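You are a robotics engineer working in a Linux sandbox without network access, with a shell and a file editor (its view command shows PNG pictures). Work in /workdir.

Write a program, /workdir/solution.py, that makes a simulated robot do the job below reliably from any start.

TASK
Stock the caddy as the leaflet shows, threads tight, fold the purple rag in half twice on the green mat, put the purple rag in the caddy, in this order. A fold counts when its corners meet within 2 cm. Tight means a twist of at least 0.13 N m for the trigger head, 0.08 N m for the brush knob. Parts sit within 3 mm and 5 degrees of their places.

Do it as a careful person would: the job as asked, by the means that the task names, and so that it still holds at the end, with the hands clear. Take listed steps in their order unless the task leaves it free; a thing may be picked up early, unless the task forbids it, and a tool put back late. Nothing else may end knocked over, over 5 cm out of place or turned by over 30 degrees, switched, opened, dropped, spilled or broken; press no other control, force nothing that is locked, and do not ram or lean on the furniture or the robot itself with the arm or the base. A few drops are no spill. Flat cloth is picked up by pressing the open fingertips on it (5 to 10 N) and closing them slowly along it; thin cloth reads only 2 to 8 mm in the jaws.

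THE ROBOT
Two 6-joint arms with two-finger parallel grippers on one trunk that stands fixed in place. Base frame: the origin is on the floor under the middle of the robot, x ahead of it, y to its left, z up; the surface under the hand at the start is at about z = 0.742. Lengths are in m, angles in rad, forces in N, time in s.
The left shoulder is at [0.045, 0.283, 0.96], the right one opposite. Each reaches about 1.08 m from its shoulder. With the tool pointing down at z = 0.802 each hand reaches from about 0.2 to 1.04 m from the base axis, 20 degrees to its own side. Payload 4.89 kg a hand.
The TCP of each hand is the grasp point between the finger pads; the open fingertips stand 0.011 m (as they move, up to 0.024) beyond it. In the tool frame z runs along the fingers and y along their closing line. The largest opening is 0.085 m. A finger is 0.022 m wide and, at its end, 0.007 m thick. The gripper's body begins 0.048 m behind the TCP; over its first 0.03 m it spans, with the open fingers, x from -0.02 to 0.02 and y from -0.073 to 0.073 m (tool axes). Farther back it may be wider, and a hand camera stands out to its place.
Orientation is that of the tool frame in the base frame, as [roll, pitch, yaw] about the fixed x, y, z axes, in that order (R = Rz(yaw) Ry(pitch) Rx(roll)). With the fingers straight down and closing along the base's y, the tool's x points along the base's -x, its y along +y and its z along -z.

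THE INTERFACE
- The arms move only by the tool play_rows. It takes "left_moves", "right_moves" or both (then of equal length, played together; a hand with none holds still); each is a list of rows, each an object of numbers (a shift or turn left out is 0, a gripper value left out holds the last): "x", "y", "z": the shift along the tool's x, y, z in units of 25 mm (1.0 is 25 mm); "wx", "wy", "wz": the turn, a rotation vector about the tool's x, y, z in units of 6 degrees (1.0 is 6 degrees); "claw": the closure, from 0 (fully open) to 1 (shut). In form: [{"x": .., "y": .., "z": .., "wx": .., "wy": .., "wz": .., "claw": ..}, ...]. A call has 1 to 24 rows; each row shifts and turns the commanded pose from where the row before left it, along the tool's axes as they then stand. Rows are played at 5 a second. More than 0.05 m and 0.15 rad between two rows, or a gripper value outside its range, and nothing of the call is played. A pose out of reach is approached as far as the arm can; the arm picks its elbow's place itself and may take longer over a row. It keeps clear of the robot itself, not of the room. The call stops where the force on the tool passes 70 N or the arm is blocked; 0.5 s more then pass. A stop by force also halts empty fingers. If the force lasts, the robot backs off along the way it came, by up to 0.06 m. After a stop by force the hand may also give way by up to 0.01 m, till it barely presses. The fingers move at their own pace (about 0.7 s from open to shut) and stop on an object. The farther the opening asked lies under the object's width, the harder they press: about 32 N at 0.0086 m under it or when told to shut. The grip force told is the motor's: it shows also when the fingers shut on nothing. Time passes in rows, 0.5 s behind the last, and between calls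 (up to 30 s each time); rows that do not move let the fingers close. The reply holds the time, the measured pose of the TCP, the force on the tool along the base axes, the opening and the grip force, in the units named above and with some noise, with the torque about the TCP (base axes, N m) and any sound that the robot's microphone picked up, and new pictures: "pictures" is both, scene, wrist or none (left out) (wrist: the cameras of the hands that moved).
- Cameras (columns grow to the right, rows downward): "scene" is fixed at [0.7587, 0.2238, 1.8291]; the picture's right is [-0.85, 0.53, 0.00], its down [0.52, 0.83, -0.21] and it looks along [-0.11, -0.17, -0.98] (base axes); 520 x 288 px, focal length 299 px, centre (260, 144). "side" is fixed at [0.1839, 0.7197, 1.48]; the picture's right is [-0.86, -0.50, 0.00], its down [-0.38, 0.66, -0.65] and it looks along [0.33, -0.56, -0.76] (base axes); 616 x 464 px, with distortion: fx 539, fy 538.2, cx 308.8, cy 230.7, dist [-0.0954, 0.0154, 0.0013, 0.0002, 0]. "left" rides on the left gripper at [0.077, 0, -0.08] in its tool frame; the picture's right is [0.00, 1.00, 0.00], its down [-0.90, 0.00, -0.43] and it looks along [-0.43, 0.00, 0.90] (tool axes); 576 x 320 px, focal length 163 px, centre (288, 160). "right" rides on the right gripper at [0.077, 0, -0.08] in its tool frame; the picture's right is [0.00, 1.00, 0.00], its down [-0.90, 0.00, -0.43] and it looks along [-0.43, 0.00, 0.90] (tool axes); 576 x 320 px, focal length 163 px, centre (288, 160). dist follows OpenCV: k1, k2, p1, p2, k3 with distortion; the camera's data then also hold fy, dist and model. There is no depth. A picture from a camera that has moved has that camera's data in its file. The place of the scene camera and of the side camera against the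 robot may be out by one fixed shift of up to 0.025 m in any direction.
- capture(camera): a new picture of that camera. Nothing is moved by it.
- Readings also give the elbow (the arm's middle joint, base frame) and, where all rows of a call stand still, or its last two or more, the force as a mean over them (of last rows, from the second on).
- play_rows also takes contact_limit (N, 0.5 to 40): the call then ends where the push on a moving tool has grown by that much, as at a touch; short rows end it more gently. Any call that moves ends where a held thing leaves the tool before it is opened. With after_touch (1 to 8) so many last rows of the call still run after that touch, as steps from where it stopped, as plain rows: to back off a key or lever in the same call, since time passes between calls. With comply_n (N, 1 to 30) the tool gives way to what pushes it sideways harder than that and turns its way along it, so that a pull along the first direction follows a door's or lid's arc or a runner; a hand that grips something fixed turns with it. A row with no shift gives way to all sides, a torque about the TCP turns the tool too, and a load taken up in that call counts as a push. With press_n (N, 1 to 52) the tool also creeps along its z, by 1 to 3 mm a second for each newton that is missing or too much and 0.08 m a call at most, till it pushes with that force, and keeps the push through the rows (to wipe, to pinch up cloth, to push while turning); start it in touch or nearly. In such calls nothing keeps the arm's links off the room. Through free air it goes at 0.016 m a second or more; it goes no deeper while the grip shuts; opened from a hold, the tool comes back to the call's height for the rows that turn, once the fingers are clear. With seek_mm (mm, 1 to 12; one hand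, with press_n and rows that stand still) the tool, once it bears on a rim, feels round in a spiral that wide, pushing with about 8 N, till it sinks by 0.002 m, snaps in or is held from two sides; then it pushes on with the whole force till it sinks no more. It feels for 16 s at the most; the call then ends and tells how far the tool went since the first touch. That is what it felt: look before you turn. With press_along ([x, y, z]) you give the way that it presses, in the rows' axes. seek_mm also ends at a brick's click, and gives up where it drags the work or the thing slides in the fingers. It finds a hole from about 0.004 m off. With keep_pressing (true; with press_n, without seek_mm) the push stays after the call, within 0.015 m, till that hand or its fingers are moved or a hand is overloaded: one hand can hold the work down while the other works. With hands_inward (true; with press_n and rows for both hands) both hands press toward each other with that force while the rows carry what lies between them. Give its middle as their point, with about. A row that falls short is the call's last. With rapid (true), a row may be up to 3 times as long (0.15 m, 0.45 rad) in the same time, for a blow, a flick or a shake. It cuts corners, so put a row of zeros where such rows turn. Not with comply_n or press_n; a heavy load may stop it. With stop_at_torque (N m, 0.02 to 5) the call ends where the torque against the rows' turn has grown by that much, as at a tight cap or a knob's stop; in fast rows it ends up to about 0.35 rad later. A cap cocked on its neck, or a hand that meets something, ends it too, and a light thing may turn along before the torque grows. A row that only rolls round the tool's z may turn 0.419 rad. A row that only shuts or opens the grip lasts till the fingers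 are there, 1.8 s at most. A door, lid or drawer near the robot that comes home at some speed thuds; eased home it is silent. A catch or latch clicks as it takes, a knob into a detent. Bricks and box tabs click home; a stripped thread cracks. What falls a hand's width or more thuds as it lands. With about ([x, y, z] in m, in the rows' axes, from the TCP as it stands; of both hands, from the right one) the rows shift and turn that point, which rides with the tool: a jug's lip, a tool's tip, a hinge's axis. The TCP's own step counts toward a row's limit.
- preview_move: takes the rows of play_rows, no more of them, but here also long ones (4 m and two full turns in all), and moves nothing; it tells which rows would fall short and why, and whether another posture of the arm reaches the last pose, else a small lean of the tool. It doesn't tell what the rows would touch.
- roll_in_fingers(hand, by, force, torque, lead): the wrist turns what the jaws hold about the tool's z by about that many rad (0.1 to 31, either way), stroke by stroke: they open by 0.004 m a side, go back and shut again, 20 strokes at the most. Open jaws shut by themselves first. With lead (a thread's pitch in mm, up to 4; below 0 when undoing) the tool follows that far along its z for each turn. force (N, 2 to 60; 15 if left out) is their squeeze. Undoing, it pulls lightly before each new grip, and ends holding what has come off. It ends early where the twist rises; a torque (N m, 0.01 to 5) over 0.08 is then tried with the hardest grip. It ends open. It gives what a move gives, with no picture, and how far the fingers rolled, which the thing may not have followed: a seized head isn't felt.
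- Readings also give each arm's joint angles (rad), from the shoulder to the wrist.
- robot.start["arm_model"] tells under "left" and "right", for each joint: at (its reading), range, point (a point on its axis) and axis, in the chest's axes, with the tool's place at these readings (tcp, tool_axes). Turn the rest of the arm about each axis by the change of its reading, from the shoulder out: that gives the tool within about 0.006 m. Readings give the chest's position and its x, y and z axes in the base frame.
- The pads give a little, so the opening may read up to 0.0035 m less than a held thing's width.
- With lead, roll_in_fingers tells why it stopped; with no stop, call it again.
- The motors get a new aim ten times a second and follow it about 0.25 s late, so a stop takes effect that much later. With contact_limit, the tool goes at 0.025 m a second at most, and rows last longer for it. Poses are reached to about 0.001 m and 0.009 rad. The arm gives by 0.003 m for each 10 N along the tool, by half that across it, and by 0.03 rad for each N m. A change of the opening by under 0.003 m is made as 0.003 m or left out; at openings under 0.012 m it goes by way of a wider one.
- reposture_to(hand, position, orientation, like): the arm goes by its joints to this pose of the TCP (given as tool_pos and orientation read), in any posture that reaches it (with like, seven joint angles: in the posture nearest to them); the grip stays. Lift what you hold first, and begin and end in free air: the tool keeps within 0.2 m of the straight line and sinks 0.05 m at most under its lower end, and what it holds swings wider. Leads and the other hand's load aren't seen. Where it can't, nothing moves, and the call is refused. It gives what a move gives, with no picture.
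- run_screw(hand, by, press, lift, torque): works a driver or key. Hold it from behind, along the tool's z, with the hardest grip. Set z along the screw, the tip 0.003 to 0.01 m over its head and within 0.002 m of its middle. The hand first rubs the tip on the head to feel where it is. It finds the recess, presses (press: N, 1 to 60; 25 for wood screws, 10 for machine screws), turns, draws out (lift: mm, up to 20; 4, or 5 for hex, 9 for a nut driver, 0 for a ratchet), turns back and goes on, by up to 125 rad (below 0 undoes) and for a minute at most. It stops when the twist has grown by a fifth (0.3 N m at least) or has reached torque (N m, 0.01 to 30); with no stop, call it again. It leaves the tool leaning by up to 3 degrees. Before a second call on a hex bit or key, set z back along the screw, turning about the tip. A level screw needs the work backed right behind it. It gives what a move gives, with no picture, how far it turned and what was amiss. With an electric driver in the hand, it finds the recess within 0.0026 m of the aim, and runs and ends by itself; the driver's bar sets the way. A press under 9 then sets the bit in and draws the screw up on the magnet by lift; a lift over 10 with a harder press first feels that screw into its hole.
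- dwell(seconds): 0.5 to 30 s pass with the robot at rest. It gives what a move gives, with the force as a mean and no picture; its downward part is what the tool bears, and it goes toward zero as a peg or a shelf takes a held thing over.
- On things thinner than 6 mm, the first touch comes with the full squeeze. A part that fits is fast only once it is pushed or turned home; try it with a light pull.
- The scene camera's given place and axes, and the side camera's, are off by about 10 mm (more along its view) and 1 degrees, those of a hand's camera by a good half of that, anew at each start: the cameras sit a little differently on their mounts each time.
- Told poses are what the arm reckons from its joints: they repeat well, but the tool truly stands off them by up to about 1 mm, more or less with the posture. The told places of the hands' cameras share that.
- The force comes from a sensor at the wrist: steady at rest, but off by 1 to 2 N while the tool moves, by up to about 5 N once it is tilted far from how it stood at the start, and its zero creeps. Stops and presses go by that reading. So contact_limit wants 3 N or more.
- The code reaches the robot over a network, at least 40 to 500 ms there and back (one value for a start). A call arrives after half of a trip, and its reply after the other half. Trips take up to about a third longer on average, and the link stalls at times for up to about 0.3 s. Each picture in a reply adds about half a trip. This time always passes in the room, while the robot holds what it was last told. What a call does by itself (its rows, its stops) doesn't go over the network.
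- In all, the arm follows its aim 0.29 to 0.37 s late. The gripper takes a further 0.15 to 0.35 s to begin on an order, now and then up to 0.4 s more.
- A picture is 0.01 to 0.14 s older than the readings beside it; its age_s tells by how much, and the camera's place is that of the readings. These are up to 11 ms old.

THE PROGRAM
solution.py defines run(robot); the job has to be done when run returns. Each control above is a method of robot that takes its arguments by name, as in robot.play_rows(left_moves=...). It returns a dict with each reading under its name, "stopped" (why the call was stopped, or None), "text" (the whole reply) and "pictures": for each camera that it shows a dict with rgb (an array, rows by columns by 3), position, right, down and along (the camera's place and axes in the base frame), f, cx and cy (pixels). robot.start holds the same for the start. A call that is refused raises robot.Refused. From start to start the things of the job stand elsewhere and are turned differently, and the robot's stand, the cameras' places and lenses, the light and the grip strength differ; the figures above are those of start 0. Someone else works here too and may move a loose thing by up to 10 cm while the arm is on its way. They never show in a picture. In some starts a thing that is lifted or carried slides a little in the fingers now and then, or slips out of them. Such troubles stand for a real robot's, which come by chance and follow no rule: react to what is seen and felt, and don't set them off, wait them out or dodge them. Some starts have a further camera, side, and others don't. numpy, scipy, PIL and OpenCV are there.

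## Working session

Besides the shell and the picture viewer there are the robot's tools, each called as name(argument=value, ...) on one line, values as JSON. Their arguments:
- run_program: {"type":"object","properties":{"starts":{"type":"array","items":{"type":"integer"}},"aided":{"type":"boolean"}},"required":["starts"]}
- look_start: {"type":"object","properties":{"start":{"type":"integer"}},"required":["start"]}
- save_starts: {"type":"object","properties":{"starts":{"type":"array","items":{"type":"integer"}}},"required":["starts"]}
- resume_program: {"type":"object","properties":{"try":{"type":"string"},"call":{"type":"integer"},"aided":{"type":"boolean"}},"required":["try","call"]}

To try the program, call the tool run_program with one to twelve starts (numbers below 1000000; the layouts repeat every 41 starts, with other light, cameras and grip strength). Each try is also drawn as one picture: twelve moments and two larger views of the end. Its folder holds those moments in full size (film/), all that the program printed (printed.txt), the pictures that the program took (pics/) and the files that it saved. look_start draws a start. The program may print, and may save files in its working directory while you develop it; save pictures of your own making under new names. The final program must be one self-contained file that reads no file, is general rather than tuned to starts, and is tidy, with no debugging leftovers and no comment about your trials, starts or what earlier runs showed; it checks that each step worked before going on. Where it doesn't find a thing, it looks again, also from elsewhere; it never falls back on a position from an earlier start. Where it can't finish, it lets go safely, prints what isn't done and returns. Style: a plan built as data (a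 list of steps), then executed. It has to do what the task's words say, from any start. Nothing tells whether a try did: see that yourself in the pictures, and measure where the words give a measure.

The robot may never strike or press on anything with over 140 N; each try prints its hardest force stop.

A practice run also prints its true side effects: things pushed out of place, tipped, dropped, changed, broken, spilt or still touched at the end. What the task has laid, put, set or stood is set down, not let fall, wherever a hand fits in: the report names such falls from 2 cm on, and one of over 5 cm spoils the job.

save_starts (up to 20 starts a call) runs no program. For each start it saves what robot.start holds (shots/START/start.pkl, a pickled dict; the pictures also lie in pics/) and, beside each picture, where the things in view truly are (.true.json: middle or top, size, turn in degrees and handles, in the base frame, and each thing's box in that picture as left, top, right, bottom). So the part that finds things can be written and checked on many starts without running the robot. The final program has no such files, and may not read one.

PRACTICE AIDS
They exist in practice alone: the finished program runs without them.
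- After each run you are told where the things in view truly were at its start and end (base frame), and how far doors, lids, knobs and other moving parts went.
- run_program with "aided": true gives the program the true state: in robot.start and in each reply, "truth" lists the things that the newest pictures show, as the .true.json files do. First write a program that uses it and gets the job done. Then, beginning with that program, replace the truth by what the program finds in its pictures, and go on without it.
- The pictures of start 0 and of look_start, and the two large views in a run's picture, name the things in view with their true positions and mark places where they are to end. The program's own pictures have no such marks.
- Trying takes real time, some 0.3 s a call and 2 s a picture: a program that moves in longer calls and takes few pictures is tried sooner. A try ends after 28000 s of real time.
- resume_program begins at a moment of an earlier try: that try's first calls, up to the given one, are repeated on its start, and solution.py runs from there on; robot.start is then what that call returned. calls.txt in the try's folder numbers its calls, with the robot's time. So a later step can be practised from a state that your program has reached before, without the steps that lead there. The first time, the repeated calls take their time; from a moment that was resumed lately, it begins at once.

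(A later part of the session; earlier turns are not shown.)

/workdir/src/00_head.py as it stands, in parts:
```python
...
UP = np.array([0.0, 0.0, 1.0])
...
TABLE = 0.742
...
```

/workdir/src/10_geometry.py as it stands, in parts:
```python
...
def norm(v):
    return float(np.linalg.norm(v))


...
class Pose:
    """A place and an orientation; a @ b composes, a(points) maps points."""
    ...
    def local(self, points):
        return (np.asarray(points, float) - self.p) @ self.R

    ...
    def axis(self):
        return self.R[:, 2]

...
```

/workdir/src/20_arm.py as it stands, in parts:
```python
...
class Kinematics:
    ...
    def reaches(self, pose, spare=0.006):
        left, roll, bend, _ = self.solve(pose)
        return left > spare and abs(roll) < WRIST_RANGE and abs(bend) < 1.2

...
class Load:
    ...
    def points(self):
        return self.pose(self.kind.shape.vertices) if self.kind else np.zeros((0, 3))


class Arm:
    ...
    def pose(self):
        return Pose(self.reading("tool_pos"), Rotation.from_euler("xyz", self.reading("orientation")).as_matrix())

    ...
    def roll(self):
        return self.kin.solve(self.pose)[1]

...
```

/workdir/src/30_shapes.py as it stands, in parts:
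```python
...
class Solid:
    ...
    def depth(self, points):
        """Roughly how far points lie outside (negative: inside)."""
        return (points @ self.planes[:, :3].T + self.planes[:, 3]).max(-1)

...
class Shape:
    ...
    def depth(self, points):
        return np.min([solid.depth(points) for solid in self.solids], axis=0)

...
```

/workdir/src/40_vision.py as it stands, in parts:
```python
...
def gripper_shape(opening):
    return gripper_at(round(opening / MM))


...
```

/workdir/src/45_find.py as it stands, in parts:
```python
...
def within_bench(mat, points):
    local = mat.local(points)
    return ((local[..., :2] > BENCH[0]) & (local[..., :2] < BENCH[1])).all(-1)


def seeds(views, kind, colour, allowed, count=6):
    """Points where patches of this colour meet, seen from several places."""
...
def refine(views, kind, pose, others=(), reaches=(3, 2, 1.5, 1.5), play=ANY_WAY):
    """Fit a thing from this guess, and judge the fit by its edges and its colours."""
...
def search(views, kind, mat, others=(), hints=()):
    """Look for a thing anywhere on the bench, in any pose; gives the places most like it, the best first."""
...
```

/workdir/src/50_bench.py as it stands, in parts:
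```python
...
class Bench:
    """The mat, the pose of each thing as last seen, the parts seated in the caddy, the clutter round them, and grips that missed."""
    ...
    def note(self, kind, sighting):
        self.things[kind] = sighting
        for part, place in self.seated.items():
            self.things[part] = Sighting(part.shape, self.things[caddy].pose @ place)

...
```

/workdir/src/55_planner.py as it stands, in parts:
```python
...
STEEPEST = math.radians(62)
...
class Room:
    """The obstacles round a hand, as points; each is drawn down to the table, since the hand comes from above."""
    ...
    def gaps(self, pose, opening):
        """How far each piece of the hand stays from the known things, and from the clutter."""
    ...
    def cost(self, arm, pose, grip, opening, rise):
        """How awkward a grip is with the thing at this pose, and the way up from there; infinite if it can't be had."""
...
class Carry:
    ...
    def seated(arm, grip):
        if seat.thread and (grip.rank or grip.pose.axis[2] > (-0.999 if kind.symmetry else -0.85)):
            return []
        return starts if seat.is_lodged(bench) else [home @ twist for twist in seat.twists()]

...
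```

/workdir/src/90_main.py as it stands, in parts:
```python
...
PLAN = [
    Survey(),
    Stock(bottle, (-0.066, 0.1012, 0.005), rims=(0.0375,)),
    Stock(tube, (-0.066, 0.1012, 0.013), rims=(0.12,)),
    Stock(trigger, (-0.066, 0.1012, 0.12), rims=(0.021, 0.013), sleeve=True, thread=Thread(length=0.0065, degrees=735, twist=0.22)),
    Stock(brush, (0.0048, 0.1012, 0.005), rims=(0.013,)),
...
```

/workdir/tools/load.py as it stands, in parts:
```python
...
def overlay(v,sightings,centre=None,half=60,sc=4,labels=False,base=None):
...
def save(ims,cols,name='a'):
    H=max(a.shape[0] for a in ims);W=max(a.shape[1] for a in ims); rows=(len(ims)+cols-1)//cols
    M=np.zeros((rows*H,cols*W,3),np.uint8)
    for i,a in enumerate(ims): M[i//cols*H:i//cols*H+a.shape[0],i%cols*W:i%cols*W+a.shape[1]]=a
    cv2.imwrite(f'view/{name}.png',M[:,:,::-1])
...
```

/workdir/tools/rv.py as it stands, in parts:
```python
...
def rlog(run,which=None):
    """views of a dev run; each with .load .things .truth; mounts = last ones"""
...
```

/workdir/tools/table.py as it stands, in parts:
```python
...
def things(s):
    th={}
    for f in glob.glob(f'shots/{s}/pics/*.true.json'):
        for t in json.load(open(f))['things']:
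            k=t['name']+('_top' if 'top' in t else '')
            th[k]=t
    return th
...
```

```bash
cd /workdir; cat dev/cl.py tools/t22.py tools/rv.py tools/lg.sh tools/cv.py
```

```text
import os,re
START=int(re.findall(r'start(\d+)',os.getcwd())[-1]); V=START//41
def clear(x):
    b=x.b; L,R=b.arms; M=np.array(x.T['green mat_top']['top'])
    b.move({L:[Pose([0.4,0.6,1.05],fingers_down())],R:[Pose([M[0]-0.05,M[1]-0.25,1.05],fingers_down())]}); x.snap(R)
    C=x.pose('caddy')
    for n,tip,w,xy in (('square bottle',0.068,0.05,(-0.06,-0.1)),('roll cover',0.05,0.046,(0.06,-0.1)),('lint roll',0.05,0.039,(0.06,0.02)),('seat brush',0.012,0.035,(-0.05,0.01)),('brush knob',0.01,0.028,(0,-0.04))):
        P=x.pose(n); yaw=wrap(P.yaw+(np.pi/2 if 'brush' in n else 0),np.pi if 'brush' in n else np.pi/2)
        G=Pose(P.p+UP*(tip+finger_reach(w)),fingers_down(yaw))
        R.set_opening(w+0.022); R.move(R.pose.at_height(0.95),G.at_height(0.95),G); R.set_opening(0)
        D=Pose(C([*xy,0])*[1,1,0]+UP*(G.p[2]+0.007),fingers_down(0))
        if 'knob' in n or 'brush' in n: D=D.raised(0.07)
        R.move(G.at_height(1.0),D.at_height(1.0),D); R.set_opening(w+0.02); R.move(D.at_height(1.0))
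    R.move(Pose([M[0],M[1]-0.15,1.05],fingers_down())); x.snap(R,'cleared')
def corners(x): return np.array(x.T['purple rag']['own_corners'])
def rag(x,tag,cam=None):
    L,R=x.b.arms
    x.snap(cam or R,tag); c=corners(x); t=x.T['purple rag']
    x.log[-1]['corners']=c
    print(tag,'t%.0f'%x.b.readings['clock'],'w%.1f %.1f'%(L.opening*1000,R.opening*1000),'open',t.get('lies_open'),'top %.0f'%((t['top_z']-TABLE)*1000),' '.join('(%d,%d,%d)'%tuple(p) for p in ((c-[0,0,TABLE])*1000).round()),'|',' '.join(a.side[0]+'(%d,%d,%d)'%tuple(p) for a in (L,R) for p in (a.pose.local(c)*1000).round() if norm(p)<60),{k:v for k,v in t.items() if k not in('name','centre','corners','top_z','own_corners','lies_open','box')} or '')
def pinch(x,G,op=0.03,force=7,high=0.012):
    """G: {arm: pose with fingertip point as p}"""
    b=x.b; c0=1-op/0.085
    b.play({a:[{'claw':c0}] for a in G})
    P={a:g.shifted(-g.axis*finger_reach(op)+UP*high) for a,g in G.items()}
    b.move({a:[a.pose.at_height(max(a.pose.p[2],0.92)),p.at_height(0.92),p] for a,p in P.items()})
    for a in G:
        a.play(a.rows([a.pose.raised(-0.004*(i+1)) for i in range(int(high/0.004)+2)]),contact_limit=4)
        a.play([{'claw':c0}]*2+[{'claw':c0+(1-c0)*(i+1)/6} for i in range(6)]+[{'claw':1.0}]*2,press_n=force,press_along=(-a.pose.R[2]).tolist())
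        print('   pinch',a.side,'z %.1f w %.1f'%((a.pose.p[2]-TABLE)*1000,a.opening*1000),a.force)
def tip(a): return Pose(a.pose([0,0,0.024]),a.pose.R)
def tcp(p,R): return Pose(p-R[:,2]*0.024,R)
def flat(p): return np.array([p[0],p[1],TABLE])
def look(x,tag,c=None):
    L,R=x.b.arms; c=corners(x).mean(0) if c is None else c
    x.b.move({L:[L.pose.at_height(1.0),Pose([0.45,0.35,1.02],fingers_down(-1.0))],R:[R.pose.at_height(1.0),Pose([c[0],c[1]-0.0,1.0],fingers_down(np.pi/2))]}); rag(x,tag)
def spread(x,M):
    b=x.b; L,R=b.arms
    b.move({a:[a.pose.raised(0.05)] for a in b.arms},step=0.02)
    yc=M[1]-0.12; x0=M[0]-0.14
    RL,RR=fingers_down(-np.pi/2),fingers_down(np.pi/2)
    def both(X,z,half): return {L:[tcp(np.array([X,yc+half,TABLE+z]),RL)],R:[tcp(np.array([X,yc-half,TABLE+z]),RR)]}
    b.move({a:[a.pose.at_height(1.0)] for a in b.arms},step=0.03)
    b.move(both(x0,0.31,0.10),step=0.03); b.play({a:[{'x':0}]*3 for a in b.arms})
    b.move(both(x0,0.31,0.15),step=0.004,contact_limit=3); half=(L.pose.p[1]-R.pose.p[1])/2-0.003
    rag(x,'hang %.3f'%half)
    W=[both(x0-0.02,0.275,half),both(x0+0.02,0.25,half),both(x0+0.275,0.012,half)]
    b.move({a:[w[a][0] for w in W] for a in b.arms},step=0.02)
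    b.play({a:[{'claw':0.6}] for a in b.arms}); look(x,'laid')
def first(x,M):
    L,R=x.b.arms; c=corners(x)
    pinch(x,{L:Pose(flat(c[3]+heading(np.radians(190))*0.02),fingers_down(np.radians(-130))),R:Pose(flat(c[2]+np.array([0.016,0.012,0])),fingers_down(np.radians(0)))},0.035,high=0.024)
    spread(x,M)
def arc(s,goal,ax,lean,h,end): return [tcp(s.p+(goal-s.p)*(1-np.cos(np.pi*t))/2+UP*(h*np.sin(np.pi*t)+end*t),turn(ax*lean*t)@s.R) for t in np.linspace(0,1,13)[1:]]
def fold1(x,op,lean,short,rel,end=0.014):
    b=x.b; L,R=b.arms; c=corners(x)
    far=np.argsort(-c[:,0])[:2]; near=np.argsort(c[:,0])[:2]; far=far[np.argsort(-c[far,1])]; near=near[np.argsort(-c[near,1])]
    e=unit((c[far[1]]-c[far[0]])*[1,1,0]); n=np.cross(e,UP)
    G={L:Pose(flat(c[far[0]]+e*0.012+n*(op/2-0.003)),fingers_down(bearing(e))),R:Pose(flat(c[far[1]]-e*0.012+n*(op/2-0.003)),fingers_down(bearing(-e)))}
    pinch(x,G,op); x.snap(R); c=corners(x)
    b.move({a:arc(tip(a),flat(c[j])+(e if a is L else -e)*0.012-n*short,np.cross(UP,n),lean,0.085,end) for a,j in ((L,near[0]),(R,near[1]))},step=0.02)
    b.play({a:[{'claw':1-rel/0.085}] for a in b.arms}); b.move({a:[a.pose.shifted(-a.pose.axis*0.05)] for a in b.arms},step=0.015); look(x,'fold1')
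    c=corners(x); print('   FOLD1',op,lean,short,rel,[(((c[i]-c[j])@n*1000).round(),((c[i]-c[j])@e*1000).round()) for i,j in zip(far,near)])
def fold2(x,op,lean,short,rel,along):
    b=x.b; L,R=b.arms; c=corners(x); o=np.argsort(c[:,1]); r,l=o[:2],o[2:]
    n=unit((c[l].mean(0)-c[r].mean(0))*[1,1,0]); e=np.cross(n,UP); edge=c[r][np.argmin(c[r]@n)]; edge=edge+e*((c[r].mean(0)-edge)@e)
    pinch(x,{R:Pose(flat(edge+e*along+n*(op/2-0.004)),fingers_down(bearing(e)))},op,high=0.02); rag(x,'pinched2'); c=corners(x)
    R.move(*arc(tip(R),flat(c[l].mean(0))+e*along-n*short,np.cross(UP,n),lean,0.08,0.022),step=0.02); rag(x,'over2')
    R.set_opening(rel); R.move(R.pose.shifted(-R.pose.axis*0.06),step=0.015); look(x,'fold2')
    c=corners(x); print('   FOLD2',op,lean,short,rel,along,[(((p-c[l].mean(0))@n*1000).round(),((p-c[l].mean(0))@e*1000).round()) for p in c[[*r,*l]]])
def carry(x,op,along,rel):
    b=x.b; L,R=b.arms; c=corners(x); n=np.array([0,-1.,0]); e=np.array([1.,0,0]); p=np.array([c[:,0].mean(),c[:,1].max(),TABLE])
    pinch(x,{R:Pose(p+e*along+n*(op/2-0.004),fingers_down(0))},op,high=0.03,force=9); rag(x,'pinched4')
    s=tip(R); R.move(tcp(s.p+n*0.03+UP*0.1,s.R),tcp(s.p+n*0.06+UP*0.17,s.R),step=0.02); R.rest(3)
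    H=R.pose; L.move(Pose(H.p+[0,0.26,-0.02],turn([-1.0,0,0])@fingers_down(np.pi/2))); rag(x,'side',L); L.move(Pose([0.45,0.35,1.02],fingers_down(-1.0)))
    R.move(tcp(s.p+n*0.25+UP*0.17,s.R),tcp(s.p+n*0.25+UP*0.115,s.R),tcp(s.p+n*0.13+UP*0.02,s.R),step=0.02); rag(x,'over4')
    R.set_opening(rel); R.move(R.pose.shifted(-R.pose.axis*0.06),step=0.015); look(x,'carried')
def midcarry(x,op,yaw,off,to,force=9,rel=0.08):
    b=x.b; L,R=b.arms; t=x.T['purple rag']; c=corners(x); m=flat(t['centre']); d=unit((c.mean(0)-m)*[1,1,0])
    q=np.array(t['corners']); a=wrap(bearing(q[1]-q[0]),np.pi/2)
    pinch(x,{R:Pose(m+d*off,fingers_down(a+yaw))},op,high=0.035,force=force); rag(x,'pinchedM')
    s=R.pose; R.move(s.raised(0.14),step=0.02); R.rest(3)
    H=R.pose; L.move(Pose(H.p+[0,0.26,0.02],turn([-0.9,0,0])@fingers_down(np.pi/2))); rag(x,'side',L); L.move(Pose([0.45,0.35,1.02],fingers_down(-1.0)))
    R.move(s.raised(0.14).shifted(to),s.raised(0.03).shifted(to),step=0.02); R.move(s.raised(-0.005).shifted(to),step=0.004,contact_limit=3); rag(x,'overM')
    c0=1-R.opening/0.085; c1=1-rel/0.085
    R.play([{'claw':c0+(c1-c0)*(i+1)/6} for i in range(6)]+[{'x':0}]*2,press_n=2); R.move(R.pose.raised(0.06),step=0.015); look(x,'carried')
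    c=corners(x); print('   SPREAD',np.linalg.norm((c[:,None]-c)[...,:2],axis=-1).max().round(3),np.linalg.norm(c[:,None]-c,axis=-1).max().round(3))
def scoop(x,p,n,op,tilt,force,out=0.004,rel=0.05,tilt2=None,lean=0.0):
    """p: edge point; n: inward"""
    b=x.b; L,R=b.arms; e=np.cross(UP,n); c0=1-op/0.085
    R0=turn(-e*tilt)@fingers_down(bearing(e) if e[0]>-0.3 else bearing(-e))
    side=-R0[:,1]*np.sign(R0[:,1]@n)
    P=Pose(flat(p)-n*out-side*op/2-R0[:,2]*finger_reach(op)+UP*0.025,R0)
    R.set_opening(op); R.move(P.at_height(0.92),P); R.move(P.raised(-0.03),step=0.004,contact_limit=5)
    z0=R.pose.p[2]
    rows=R.rows([R.pose]*2+[R.pose.turned(turn(-e*((tilt2 or tilt)-tilt)*(i+1)/8),R.pose([0,0,.022])) for i in range(8)])+[{},{}]
    for r,c in zip(rows,[c0]*2+[c0+(0.9-c0)*(i+1)/8 for i in range(8)]+[1.0]*2): r['claw']=c
    R.play(rows,press_n=force,press_along=(-R.pose.R[2]).tolist()); print('   z0 %.1f z %.1f'%((z0-TABLE)*1000,(R.pose.p[2]-TABLE)*1000),R.force); rag(x,'scooped')
    s=tip(R); R.move(tcp(s.p+n*0.03+UP*0.1,s.R),tcp(s.p+n*0.06+UP*0.19,s.R),step=0.02); R.rest(2)
    H=R.pose; L.move(Pose(H.p+[0,0.28,-0.02],turn([-1.0,0,0])@fingers_down(np.pi/2))); rag(x,'side',L); L.move(Pose([0.45,0.35,1.02],fingers_down(-1.0)))
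    q=flat(s.p)+[0.05,-0.05,0]; R1=turn(-e*lean)@s.R
    R.move(tcp(q+n*0.11+UP*0.19,s.R),tcp(q+n*0.11+UP*0.125,s.R),tcp(q+n*0.07+UP*0.09,s.R),tcp(q+UP*0.016,R1),step=0.02); rag(x,'over4')
    R.set_opening(rel); R.move(R.pose.shifted(-R.pose.axis*0.06),step=0.015); look(x,'carried')
    c=corners(x); print('   SPREAD',np.linalg.norm((c[:,None]-c)[...,:2],axis=-1).max().round(3),np.linalg.norm(c[:,None]-c,axis=-1).max().round(3))
exec(open('tools/rv.py').read().split("if __name__")[0])
def one(a):
    run,i=a.split(':'); d=pickle.load(open(f'runs/{run}/log.pkl','rb')); i=int(i)%len(d['items']); b,V=rlog(run,[i]); bench=Bench(b); v=V[i]; bench.mat=v.mat; bench.things=v.things; bench.clutter=b.clutter; out=[a]
    for step in PLAN[1:9]:
        t0=time.time(); line=step.kind.name.split()[-1]
        if step.kind in bench.things and not step.is_lodged(bench):
          for i in range(4):
            try: c=choose_carry(bench,step)
            except Trouble as e: line+=' FAIL'; break
            T0,T1=c.start@c.grip.pose,c.end@c.grip.pose
            line+=' %s%.1f r%d %d>%d'%(c.arm.side[0].upper(),c.cost,c.grip.rank,round(180-math.degrees(T0.tilt)),round(180-math.degrees(T1.tilt)))
            if c.home and step.thread: r=Room(bench,step.kind); line+=' arc%.1f'%sum(r.clear_arc(c.arm,c.end,c.grip,w) for w in (1,-1))
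            bench.things[step.kind]=Sighting(step.kind.shape,c.end)
            if c.home: break
          out.append(line+' (%.0fs)'%(time.time()-t0))
        bench.seated[step.kind]=step.place; bench.note(caddy,bench.things[caddy])
    return ' | '.join(out)
from multiprocessing import Pool
for l in Pool(2).map(one,sys.argv[1:],1): print(l)
exec(open('tools/load.py').read())
def trace(*a): pass
KINDS={k.name:k for k in (caddy,rack,*PARTS)}
NAMES={'bottle':'square bottle','brush':'seat brush'}
def rlog(run,which=None):
    """views of a dev run; each with .load .things .truth; mounts = last ones"""
    run=run if run.startswith('runs/') else 'runs/'+run
    d=pickle.load(open(f'{run}/log.pkl','rb')); r=Rb(); r.start=d['start']; b=Body(r); out={}
    for e in d['items']: getattr(b,e['side']).mount=Pose(*e['mount'])
    for i,e in enumerate(d['items']):
        if which is not None and not (which(i,e) if callable(which) else i in which or i<2): continue
        b.readings.update(e['readings']); pic=e['pic']; pic['rgb']=cv2.imdecode(pic['jpg'],1)
        v=View(pic,getattr(b,e['side'])); v.rgb=pic['rgb']; v.truth=e['truth']; v.n=i; v.item=e; v.opening=v.arm.opening
        v.load=e['load'] and Sighting(KINDS[e['load'][0]].shape,v.tool@Pose(*e['load'][1:]))
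        v.things={KINDS[k]:Sighting(KINDS[k].shape,Pose(*p)) for k,p in e['things'].items()}; v.mat=e['mat'] and Pose(*e['mat']); out[i]=v
    b.clutter=d.get('clutter'); return b,out
def truepose(v):
    n=v.item['load'][0]; t=v.truth[NAMES.get(n,n)]; return Sighting(v.load.shape,v.load.pose.shifted(t['centre']-v.load.middle))
def label(im,text): cv2.putText(im,text,(3,12),0,.45,(255,255,255)); return im
if __name__=='__main__':
    # rv.py cols mode run:i,j ...   mode: load | true | all | raw | lab
    cols,mode=int(sys.argv[1]),sys.argv[2]; ims=[]
    for a in sys.argv[3:]:
        run,ids=a.split(':'); ids=[int(i) for i in ids.split(',')]; b,V=rlog(run,ids)
        for i in ids:
            v=V[i]
            if mode in('load','true'): ims.append(label(overlay(v,[truepose(v) if mode=='true' else v.load],v.tool([0,0,0.025]),(75,85),2.2),a.split(':')[0]+' %d'%i))
            else: ims.append(label(overlay(v,list(v.things.values()) if mode=='all' else [],None,(288,160),1.3 if cols<3 else 0.9,mode=='lab'),run+' %d'%i))
    save(ims,cols)
#!/bin/bash
# lg.sh run from-pattern [n]
awk -v p="$2" '$0~p{f=1} f' runs/$1/dev.txt | grep -v "found .* n10" | sed 's/  */ /g; s/ tilt 0\/0//g; s/merit /m/; s/score /s/; s/; the commanded.*//' | cut -c1-${4:-150} | head -${3:-40}
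exec(open('tools/load.py').read())
# usage: cv.py cols runs... [tags=a,b]  : rectified top views (or raw for tags starting with 'hang'/'side') of logged cloth pictures
args=sys.argv[1:]; cols=int(args[0]); tags=[a[5:].split(',') for a in args if a.startswith('tags=')]; ims=[]
S=0.85
for run in [r for a in args[1:] if not a.startswith('tags=') for r in sorted(glob.glob('runs/'+a))]:
    d=pickle.load(open(run+'/log.pkl','rb'))
    for e in d['log']:
        if 'corners' not in e or (tags and not any(e['tag'].startswith(t) for t in tags[0])): continue
        v=View(e['pic']); rgb=e['pic']['rgb']; C=e['corners']; c=C.mean(0); N=380
        if e['tag'].startswith(('hang','side','lift')):
            u0=v.project(c); im=cv2.warpAffine(rgb,np.array([[2,0,N/2-2*u0[0]],[0,2,N/2-2*u0[1]]]),(N,N),flags=cv2.INTER_CUBIC); U=(v.project(C)-u0)*2+N/2
        else:
            h=N/2/S/1000; g=np.stack(np.meshgrid(c[1]-np.linspace(-h,h,N),c[0]-np.linspace(-h,h,N),[0.746]),-1)[:,:,0][...,[1,0,2]]
            im=np.ascontiguousarray(sample(rgb,v.project(g))); q=v.on_plane(v.project(C),0.746); U=N/2-(q-c)[:,1::-1]*1000*S
        for i,(p,u) in enumerate(zip(C,U)):
            u=tuple(int(k) for k in np.clip(u,-999,999)); cv2.circle(im,u,4,(255,255,0),1); cv2.putText(im,'%d:%d'%(i,(p[2]-.742)*1000),u,0,.4,(255,255,0))
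        cv2.putText(im,run.split('start')[1]+' '+e['tag'],(3,12),0,.5,(255,255,255)); ims.append(im)
save(ims,cols)
```

```bash
cd /workdir; export OMP_NUM_THREADS=1 OPENBLAS_NUM_THREADS=1; cat tools/load.py; cat > tools/t23.py <<'EOF'
exec(open('tools/rv.py').read().split("if __name__")[0])
run='025_start145'; d=pickle.load(open(f'runs/{run}/log.pkl','rb')); i=len(d['items'])-1; b,V=rlog(run,[i]); bench=Bench(b); v=V[i]; bench.mat=v.mat; bench.things=v.things; bench.clutter=b.clutter
for step in PLAN[1:3]: bench.seated[step.kind]=step.place; bench.note(caddy,bench.things[caddy])
kind=trigger; room=Room(bench,kind); P=bench.things[kind].pose; print(P.p,P.R,bench.mat.p, bench.things[caddy].pose.p, bench.things[rack].pose.p)
res=[]
for arm in b.arms:
  for g in kind.grips:
    tool=P@g.pose; slant=math.pi-tool.tilt
    if slant>STEEPEST: continue
    low=tool(gripper_shape(g.width).vertices)[:,2].min()-TABLE
    if not arm.kin.reaches(tool): continue
    k,c=room.gaps(tool,g.opening)
    res.append((room.cost(arm,P,g,g.opening,0.05),arm.side,g.rank,round(math.degrees(slant)),round(low*1000,1),k.min().round(4),c.min().round(4),g.pose.axis.round(2)))
for r in sorted(res,key=lambda r:r[:4])[:40]: print(r)
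EOF
python tools/t23.py; grep -n "carry\|TROUBLE\|=====" runs/025_start145/dev.txt | head -30
```

```text
import sys,glob,pickle,os,time
os.chdir('/workdir')
for f in sorted(glob.glob('src/*.py')): exec(compile(open(f).read(),f,'exec'))
np.set_printoptions(precision=4,suppress=True,linewidth=200)
sys.path.insert(0,'tools')
class Rb: pass
def replay(run,tags=None):
    d=pickle.load(open(f'{run}/log.pkl','rb')); r=Rb(); r.start=d['start']; b=Body(r); pics=r.start['pictures']
    b.first=[View(pics[a.side],a) for a in b.arms]+[View(pics['scene'])] if 'scene' in pics else []; out=[]
    for i,e in enumerate(d['items']):
        if tags and e['tag'] not in tags and i not in tags: continue
        b.readings.update(e['readings']); pic=e['pic']
        if 'jpg' in pic: pic['rgb']=cv2.imdecode(pic['jpg'],1)
        v=View(pic,getattr(b,e['side'])); v.tag=e['tag']; v.rgb=pic['rgb']; v.truth=e.get('truth'); v.n=i; v.item=e; v.tool=v.arm.pose; out.append(v)
    return b,out,d['items'][-1].get('truth')
PAL=dict(mat=(40,90,50),grey=(160,160,160),beige=(220,210,170),blue=(40,90,220),purple=(170,60,220),wood=(130,90,30),amber=(255,190,90),orange=(255,100,0),red=(220,0,40),green=(0,255,80),dark=(20,20,20),white=(255,255,255),unseen=(60,0,0))
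def labelimg(v): return np.array([PAL[c] for c in COLOURS],np.uint8)[v.labels]
def overlay(v,sightings,centre=None,half=60,sc=4,labels=False,base=None):
    im=base if base is not None else labelimg(v) if labels else v.rgb
    c=v.project(centre) if centre is not None else v.centre
    hw,hh=(half,half) if np.isscalar(half) else half
    M=np.array([[sc,0,sc*(hw-c[0])],[0,sc,sc*(hh-c[1])]],float)
    o=cv2.warpAffine(im,M,(int(2*hw*sc),int(2*hh*sc)),flags=cv2.INTER_CUBIC)
    for s in sightings:
        _,uv,_=edge_samples(v,s,sightings)
        for u in uv@M[:,:2].T+M[:,2]: cv2.circle(o,tuple((u*8).round().astype(int).tolist()),6,(255,255,0),-1,cv2.LINE_AA,3)
    return o
def save(ims,cols,name='a'):
    H=max(a.shape[0] for a in ims);W=max(a.shape[1] for a in ims); rows=(len(ims)+cols-1)//cols
    M=np.zeros((rows*H,cols*W,3),np.uint8)
    for i,a in enumerate(ims): M[i//cols*H:i//cols*H+a.shape[0],i%cols*W:i%cols*W+a.shape[1]]=a
    cv2.imwrite(f'view/{name}.png',M[:,:,::-1])
def truthpose(t,shape=None):
    return Pose([t['centre'][0],t['centre'][1],t['foot_top_z'][0]],yawed(math.radians(t['yaw'])))
RUNS=sorted(glob.glob('runs/015_*'))
[0.71   0.5305 0.7604] [[-0.9997  0.0192  0.018 ]
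 [ 0.0204  0.1299  0.9913]
 [ 0.0167  0.9913 -0.1302]] [0.6505 0.0894 0.742 ] [0.6807 0.303  0.742 ] [0.6498 0.4993 0.742 ]
(inf, 'left', 1, 8, np.float64(8.5), np.float64(-0.005), np.float64(-0.0041), array([-0., -1., -0.]))
(inf, 'left', 1, 8, np.float64(8.5), np.float64(-0.0045), np.float64(0.0183), array([-0.  , -0.97,  0.26]))
(inf, 'left', 1, 8, np.float64(8.5), np.float64(-0.0045), np.float64(0.025), array([-0.  , -0.97,  0.26]))
(inf, 'left', 1, 8, np.float64(8.5), np.float64(-0.005), np.float64(0.0077), array([-0., -1., -0.]))
(inf, 'left', 1, 12, np.float64(5.3), np.float64(-0.0048), np.float64(0.0069), array([-0.17, -0.98, -0.  ]))
(inf, 'left', 1, 12, np.float64(5.3), np.float64(-0.0045), np.float64(0.0225), array([-0.17, -0.95,  0.26]))
(inf, 'left', 1, 12, np.float64(5.3), np.float64(-0.0045), np.float64(0.025), array([-0.17, -0.95,  0.26]))
(inf, 'left', 1, 12, np.float64(5.3), np.float64(-0.0048), np.float64(0.0109), array([-0.17, -0.98, -0.  ]))
(inf, 'left', 1, 13, np.float64(4.5), np.float64(-0.0048), np.float64(-0.0067), array([ 0.17, -0.98, -0.  ]))
(inf, 'left', 1, 13, np.float64(4.6), np.float64(-0.0054), np.float64(0.0126), array([ 0.17, -0.95,  0.26]))
(inf, 'left', 1, 13, np.float64(4.6), np.float64(-0.0054), np.float64(0.0181), array([ 0.17, -0.95,  0.26]))
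(inf, 'left', 1, 13, np.float64(4.5), np.float64(-0.0048), np.float64(0.0037), array([ 0.17, -0.98, -0.  ]))
(inf, 'left', 1, 20, np.float64(1.5), np.float64(-0.0046), np.float64(0.0193), array([-0.34, -0.94, -0.  ]))
(inf, 'left', 1, 20, np.float64(1.6), np.float64(-0.0045), np.float64(0.025), array([-0.33, -0.91,  0.26]))
(inf, 'left', 1, 20, np.float64(1.6), np.float64(-0.0045), np.float64(0.025), array([-0.33, -0.91,  0.26]))
(inf, 'left', 1, 20, np.float64(1.5), np.float64(-0.0046), np.float64(0.0197), array([-0.34, -0.94, -0.  ]))
(inf, 'left', 1, 23, np.float64(6.2), np.float64(-0.0054), np.float64(-0.0076), array([-0.  , -0.97, -0.26]))
(inf, 'left', 1, 23, np.float64(6.2), np.float64(-0.0044), np.float64(0.025), array([-0.  , -0.87,  0.5 ]))
(inf, 'left', 1, 23, np.float64(6.2), np.float64(-0.0044), np.float64(0.025), array([-0.  , -0.87,  0.5 ]))
(inf, 'left', 1, 23, np.float64(6.2), np.float64(-0.0054), np.float64(-0.0086), array([-0.  , -0.97, -0.26]))
(inf, 'left', 1, 24, np.float64(2.9), np.float64(-0.005), np.float64(0.0044), array([-0.17, -0.95, -0.26]))
(inf, 'left', 1, 24, np.float64(3.0), np.float64(-0.0045), np.float64(0.025), array([-0.15, -0.85,  0.5 ]))
(inf, 'left', 1, 24, np.float64(3.0), np.float64(-0.0045), np.float64(0.025), array([-0.15, -0.85,  0.5 ]))
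(inf, 'left', 1, 24, np.float64(2.9), np.float64(-0.005), np.float64(0.0039), array([-0.17, -0.95, -0.26]))
(inf, 'left', 1, 25, np.float64(2.2), np.float64(-0.0055), np.float64(0.025), array([ 0.15, -0.85,  0.5 ]))
(inf, 'left', 1, 25, np.float64(2.2), np.float64(-0.0055), np.float64(0.025), array([ 0.15, -0.85,  0.5 ]))
(inf, 'left', 1, 29, np.float64(-1.5), np.float64(-0.0047), np.float64(0.025), array([-0.48, -0.84,  0.26]))
(inf, 'left', 1, 29, np.float64(-0.7), np.float64(-0.0052), np.float64(0.0107), array([-0.33, -0.91, -0.26]))
(inf, 'left', 1, 29, np.float64(-0.6), np.float64(-0.0047), np.float64(0.025), array([-0.3 , -0.81,  0.5 ]))
(inf, 'left', 1, 29, np.float64(-1.5), np.float64(-0.0047), np.float64(0.025), array([-0.48, -0.84,  0.26]))
(inf, 'left', 1, 29, np.float64(-0.6), np.float64(-0.0047), np.float64(0.025), array([-0.3 , -0.81,  0.5 ]))
(inf, 'left', 1, 29, np.float64(-0.7), np.float64(-0.0052), np.float64(0.0107), array([-0.33, -0.91, -0.26]))
(inf, 'left', 1, 30, np.float64(-1.9), np.float64(-0.0047), np.float64(0.025), array([-0.5 , -0.87, -0.  ]))
(inf, 'left', 1, 30, np.float64(-1.9), np.float64(-0.0047), np.float64(0.025), array([-0.5 , -0.87, -0.  ]))
(inf, 'left', 1, 35, np.float64(-3.6), np.float64(-0.0047), np.float64(0.025), array([-0.43, -0.75,  0.5 ]))
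(inf, 'left', 1, 35, np.float64(-3.6), np.float64(-0.0047), np.float64(0.025), array([-0.43, -0.75,  0.5 ]))
(inf, 'left', 1, 37, np.float64(-3.9), np.float64(-0.005), np.float64(0.0179), array([-0.48, -0.84, -0.26]))
(inf, 'left', 1, 37, np.float64(-3.9), np.float64(-0.005), np.float64(0.0179), array([-0.48, -0.84, -0.26]))
(inf, 'left', 1, 38, np.float64(1.3), np.float64(-0.0054), np.float64(-0.0107), array([-0.15, -0.85, -0.5 ]))
(inf, 'left', 1, 38, np.float64(1.3), np.float64(-0.0049), np.float64(0.025), array([-0.12, -0.7 ,  0.71]))
1:   0 #0 v-1 ===== look over the bench
13:  26 #16 v9 ===== put in the bottle
15:  72 #23 v12 carry left cost 1.66 rank 0 slant 0>0 home True [ 0.534 -0.229  0.742] [0.8   0.323 0.747]
26: 130 #48 v18 ===== put in the dip tube
28: 144 #54 v21 carry left cost 2.21 rank 0 slant 0>0 home True [0.55  0.499 0.75 ] [0.8   0.322 0.755]
37: 193 #74 v27 ===== screw on the trigger head
39: 207 #80 v30 TROUBLE no hand can get at the trigger head
49: 289 #103 v43 TROUBLE no hand can get at the trigger head
59: 370 #126 v56 TROUBLE no hand can get at the trigger head
69: 452 #149 v69 TROUBLE no hand can get at the trigger head
79: 533 #172 v82 TROUBLE no hand can get at the trigger head
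89: 614 #195 v95 TROUBLE no hand can get at the trigger head
```

```bash
cd /workdir; export OMP_NUM_THREADS=1 OPENBLAS_NUM_THREADS=1; cat >> tools/t23.py <<'EOF'
print('----')
save([overlay(V[k],[bench.things[trigger],bench.things[rack]],bench.things[trigger].middle,(100,70),3) for k in V if k>5]+[overlay(w,[bench.things[trigger]],bench.things[trigger].middle,(100,70),3) for k,w in rlog(run,[i-1,i-2])[1].items() if k>5],3)
print(bench.things[rack].pose.yaw, bench.things[rack].pose([-0.1,0,0]),bench.things[rack].pose([0.11,0,0]))
for k,s in bench.things.items(): print(k.name, s.pose.p, round(math.degrees(s.pose.tilt)))
EOF
python tools/t23.py | sed -n '/----/,$p'
```

```text
----
0.0006645672221629104 [0.5498 0.4993 0.742 ] [0.7598 0.4994 0.742 ]
caddy [0.6807 0.303  0.742 ] 0
rack [0.6498 0.4993 0.742 ] 0
roller handle [0.8761 0.5531 0.7704] 97
roll cover [ 0.6278 -0.2869  0.7416] 0
brush [ 0.7423 -0.265   0.7424] 0
brush knob [0.5622 0.0673 0.7427] 0
lint roll [0.7218 0.5766 0.7596] 88
trigger head [0.71   0.5305 0.7604] 97
bottle [0.7999 0.3228 0.747 ] 0
dip tube [0.7999 0.3228 0.755 ] 0
```

View /workdir/view/a.png

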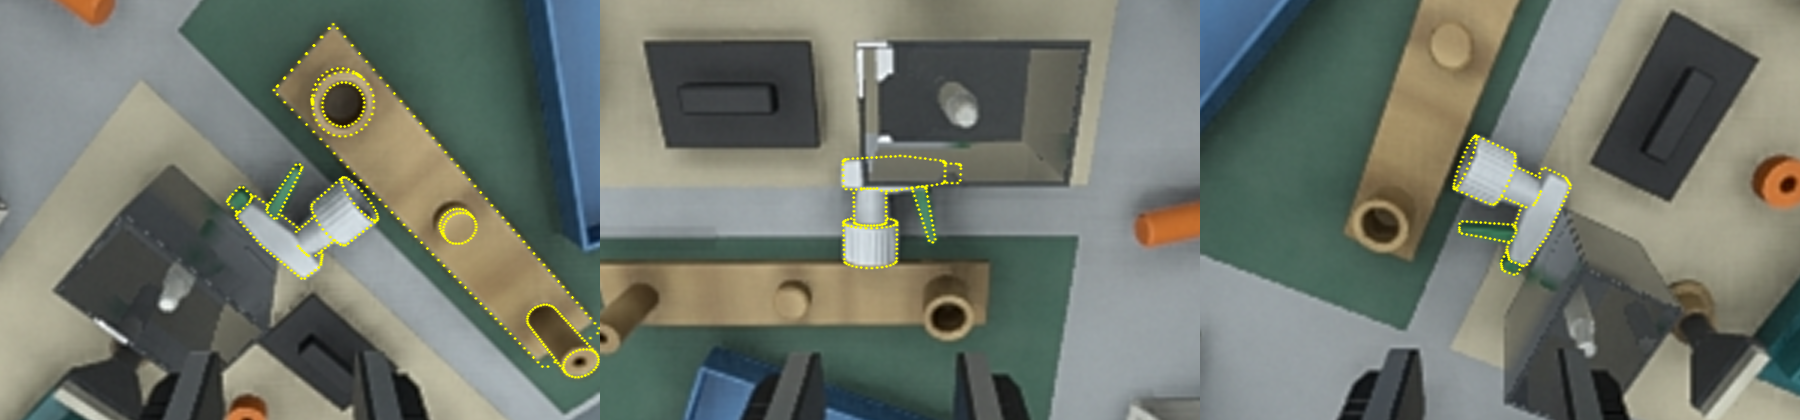

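```bash
cd /workdir; grep -n "lint roll\|trigger" runs/025_start145/dev.txt | head -12 | cut -c1-170; grep -h "found lint roll n10" runs/02[45]*/dev.txt | sed 's/.*merit/merit/' | cut -c1-120 | sort | awk 'NR%3==1' | head -30
```

```text
10:  26 #16 v9   found lint roll n10 merit 0.44 [0.709 0.518 0.771] tilt 71 err [ 13.8 859.4  -9. ] tilt 71/0
12:  26 #16 v9   found trigger head n10 merit 0.63 [0.73  0.562 0.756] tilt 98 err [ 0.9 -1.8  1.4] tilt 98/98
37: 193 #74 v27 ===== screw on the trigger head
38: 207 #80 v30   found trigger head n3 merit 0.64 [0.73  0.563 0.756] tilt 101 err [ 0.9 -1.2  1. ] tilt 101/98
39: 207 #80 v30 TROUBLE no hand can get at the trigger head
46: 242 #96 v40   found lint roll n10 merit 0.46 [0.726 0.537 0.766] tilt 82 err [ 31.4 877.7 -13.8] tilt 82/0
47: 242 #96 v40   found trigger head n10 merit 0.65 [0.73  0.562 0.756] tilt 97 err [ 0.8 -1.5  0.8] tilt 97/98
48: 289 #103 v43   found trigger head n3 merit 0.63 [0.73  0.563 0.755] tilt 100 err [ 0.7 -1.3  0.3] tilt 100/98
49: 289 #103 v43 TROUBLE no hand can get at the trigger head
56: 323 #119 v53   found lint roll n10 merit 0.47 [0.727 0.537 0.766] tilt 80 err [ 32.4 877.5 -13.9] tilt 80/0
57: 323 #119 v53   found trigger head n10 merit 0.65 [0.73  0.562 0.756] tilt 97 err [ 0.9 -1.5  0.9] tilt 97/98
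58: 370 #126 v56   found trigger head n3 merit 0.64 [0.73  0.563 0.755] tilt 100 err [ 0.8 -1.   0.5] tilt 100/98
merit 0.44 [0.709 0.518 0.771] tilt 71 err [ 13.8 859.4  -9. ] tilt 71/0
merit 0.46 [0.725 0.537 0.763] tilt 85 err [ 29.5 877.9 -17.4] tilt 85/0
merit 0.63 [ 0.911 -0.128  0.762] tilt 89 err [-0.4  1.7  1.1] tilt 89/90
merit 0.67 [ 0.423 -0.421  0.781] tilt 0 err [ 0.7 -1.8  0.7] tilt 0/0
merit 0.67 [ 0.547 -0.154  0.781] tilt 0 err [-0.1 -0.7  0.6] tilt 0/0
merit 0.67 [ 0.814 -0.347  0.781] tilt 0 err [-0.2 -0.6  0.9] tilt 0/0
merit 0.67 [ 0.814 -0.347  0.781] tilt 0 err [-0.4 -0.7  0.7] tilt 0/0
merit 0.68 [ 0.422 -0.421  0.781] tilt 0 err [ 0.4 -1.7  0.6] tilt 0/0
merit 0.68 [ 0.423 -0.421  0.781] tilt 0 err [ 0.5 -1.7  0.7] tilt 0/0
merit 0.68 [ 0.547 -0.154  0.781] tilt 0 err [-0.3 -0.8  0.5] tilt 0/0
merit 0.69 [ 0.868 -0.191  0.78 ] tilt 0 err [-0.6  0.5  0.4] tilt 0/0
merit 0.71 [ 0.706 -0.449  0.78 ] tilt 0 err [1.5 0.5 0.1] tilt 0/0
merit 0.73 [ 0.858 -0.281  0.78 ] tilt 0 err [-0.2 -0.2  0.2] tilt 0/0
merit 0.74 [ 0.858 -0.281  0.78 ] tilt 0 err [-0.2 -0.4  0.1] tilt 0/0
merit 0.75 [ 0.404 -0.098  0.78 ] tilt 0 err [-1.1  0.4  0.3] tilt 0/0
merit 0.75 [ 0.409 -0.257  0.78 ] tilt 0 err [1.  0.1 0. ] tilt 0/0
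merit 0.75 [0.526 0.108 0.78 ] tilt 0 err [-0.2 -1.6  0.4] tilt 0/0
merit 0.76 [ 0.404 -0.098  0.78 ] tilt 0 err [-1.1  0.3  0.1] tilt 0/0
merit 0.76 [ 0.858 -0.281  0.78 ] tilt 0 err [-0.1 -0.1  0.1] tilt 0/0
merit 0.76 [0.526 0.108 0.781] tilt 0 err [-0.2 -1.8  0.6] tilt 0/0
merit 0.77 [0.526 0.108 0.781] tilt 0 err [-0.1 -1.6  0.5] tilt 0/0
```

```bash
cd /workdir; export OMP_NUM_THREADS=1 OPENBLAS_NUM_THREADS=1; cat > tools/t24.py <<'EOF'
exec(open('tools/rv.py').read().split("if __name__")[0])
run='025_start145'; b,V=rlog(run,list(range(11))); views=[V[i] for i in range(10)]; v=V[10]; bench=Bench(b); bench.mat=v.mat; bench.things=dict(v.things)
t=v.truth['lint roll']; print(t['centre'],t['tilt']); c=np.array(t['centre'])
del bench.things[roll]; del bench.things[trigger]; del bench.things[tube]
others=bench.others()
for k,s in bench.things.items(): print(k.name,s.middle)
def allowed(points):
    free = within_bench(v.mat, points)
    for other in others:
        near = free & (np.linalg.norm(points - other.middle, axis=-1) < other.shape.radius)
        free[near] = other.shape.depth(other.pose.local(points[near])) > 0.003
    return free
for col in roll.telling: print(col,np.array(seeds(views,roll,col,allowed,12)).round(3).tolist())
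for s in search(views,roll,v.mat,others): print(s.merit,s.middle)
print(refine(views,roll,Pose(c-UP*0.038),others).merit)
vs=sorted(views,key=lambda w:norm(w.pose.p-c))[:4]
save([overlay(w,[],c,50,3.5,l) for l in (False,True) for w in vs],4)
EOF
python tools/t24.py
```

```text
[0.695, -0.341, 0.78] 0
caddy [0.6807 0.3029 0.766 ]
rack [0.6501 0.4992 0.7735]
bottle [ 0.5344 -0.2289  0.8058]
roller handle [0.9499 0.566  0.7609]
roll cover [ 0.6279 -0.2869  0.78  ]
brush [ 0.7425 -0.2651  0.7653]
brush knob [0.5622 0.0671 0.7553]
white [[0.55, 0.499, 0.876], [0.895, 0.014, 0.903], [0.886, 0.026, 0.933], [0.929, -0.005, 0.882], [0.71, 0.553, 0.768], [0.92, -0.007, 0.837], [0.935, 0.377, 0.786], [0.71, 0.587, 0.756], [0.523, 0.68, 0.756], [0.915, 0.003, 0.795], [0.99, 0.148, 0.924], [0.828, -0.418, 0.834]]
amber [[0.619, -0.279, 0.828], [0.638, 0.702, 0.744], [0.67, -0.272, 0.876], [0.647, -0.287, 0.825], [0.641, 0.7, 0.777], [0.637, -0.259, 0.771], [0.655, -0.216, 0.864], [0.895, 0.561, 0.798], [0.943, 0.059, 0.816]]
wood [[0.717, 0.5, 0.768], [0.613, 0.504, 0.765], [0.745, -0.245, 0.789], [0.69, -0.337, 0.825], [0.735, 0.701, 0.762], [0.862, -0.44, 0.912], [0.644, 0.698, 0.744], [0.781, 0.489, 0.762], [0.966, 0.242, 0.84], [0.982, 0.338, 0.867], [0.865, -0.454, 0.885], [0.856, -0.426, 0.891]]
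0.43933075249034037 [0.7079 0.5195 0.7721]
0.41155264088099064 [ 0.6279 -0.2859  0.7856]
0.40889216811431384 [ 0.7657 -0.2574  0.78  ]
0.5783256053739518
```

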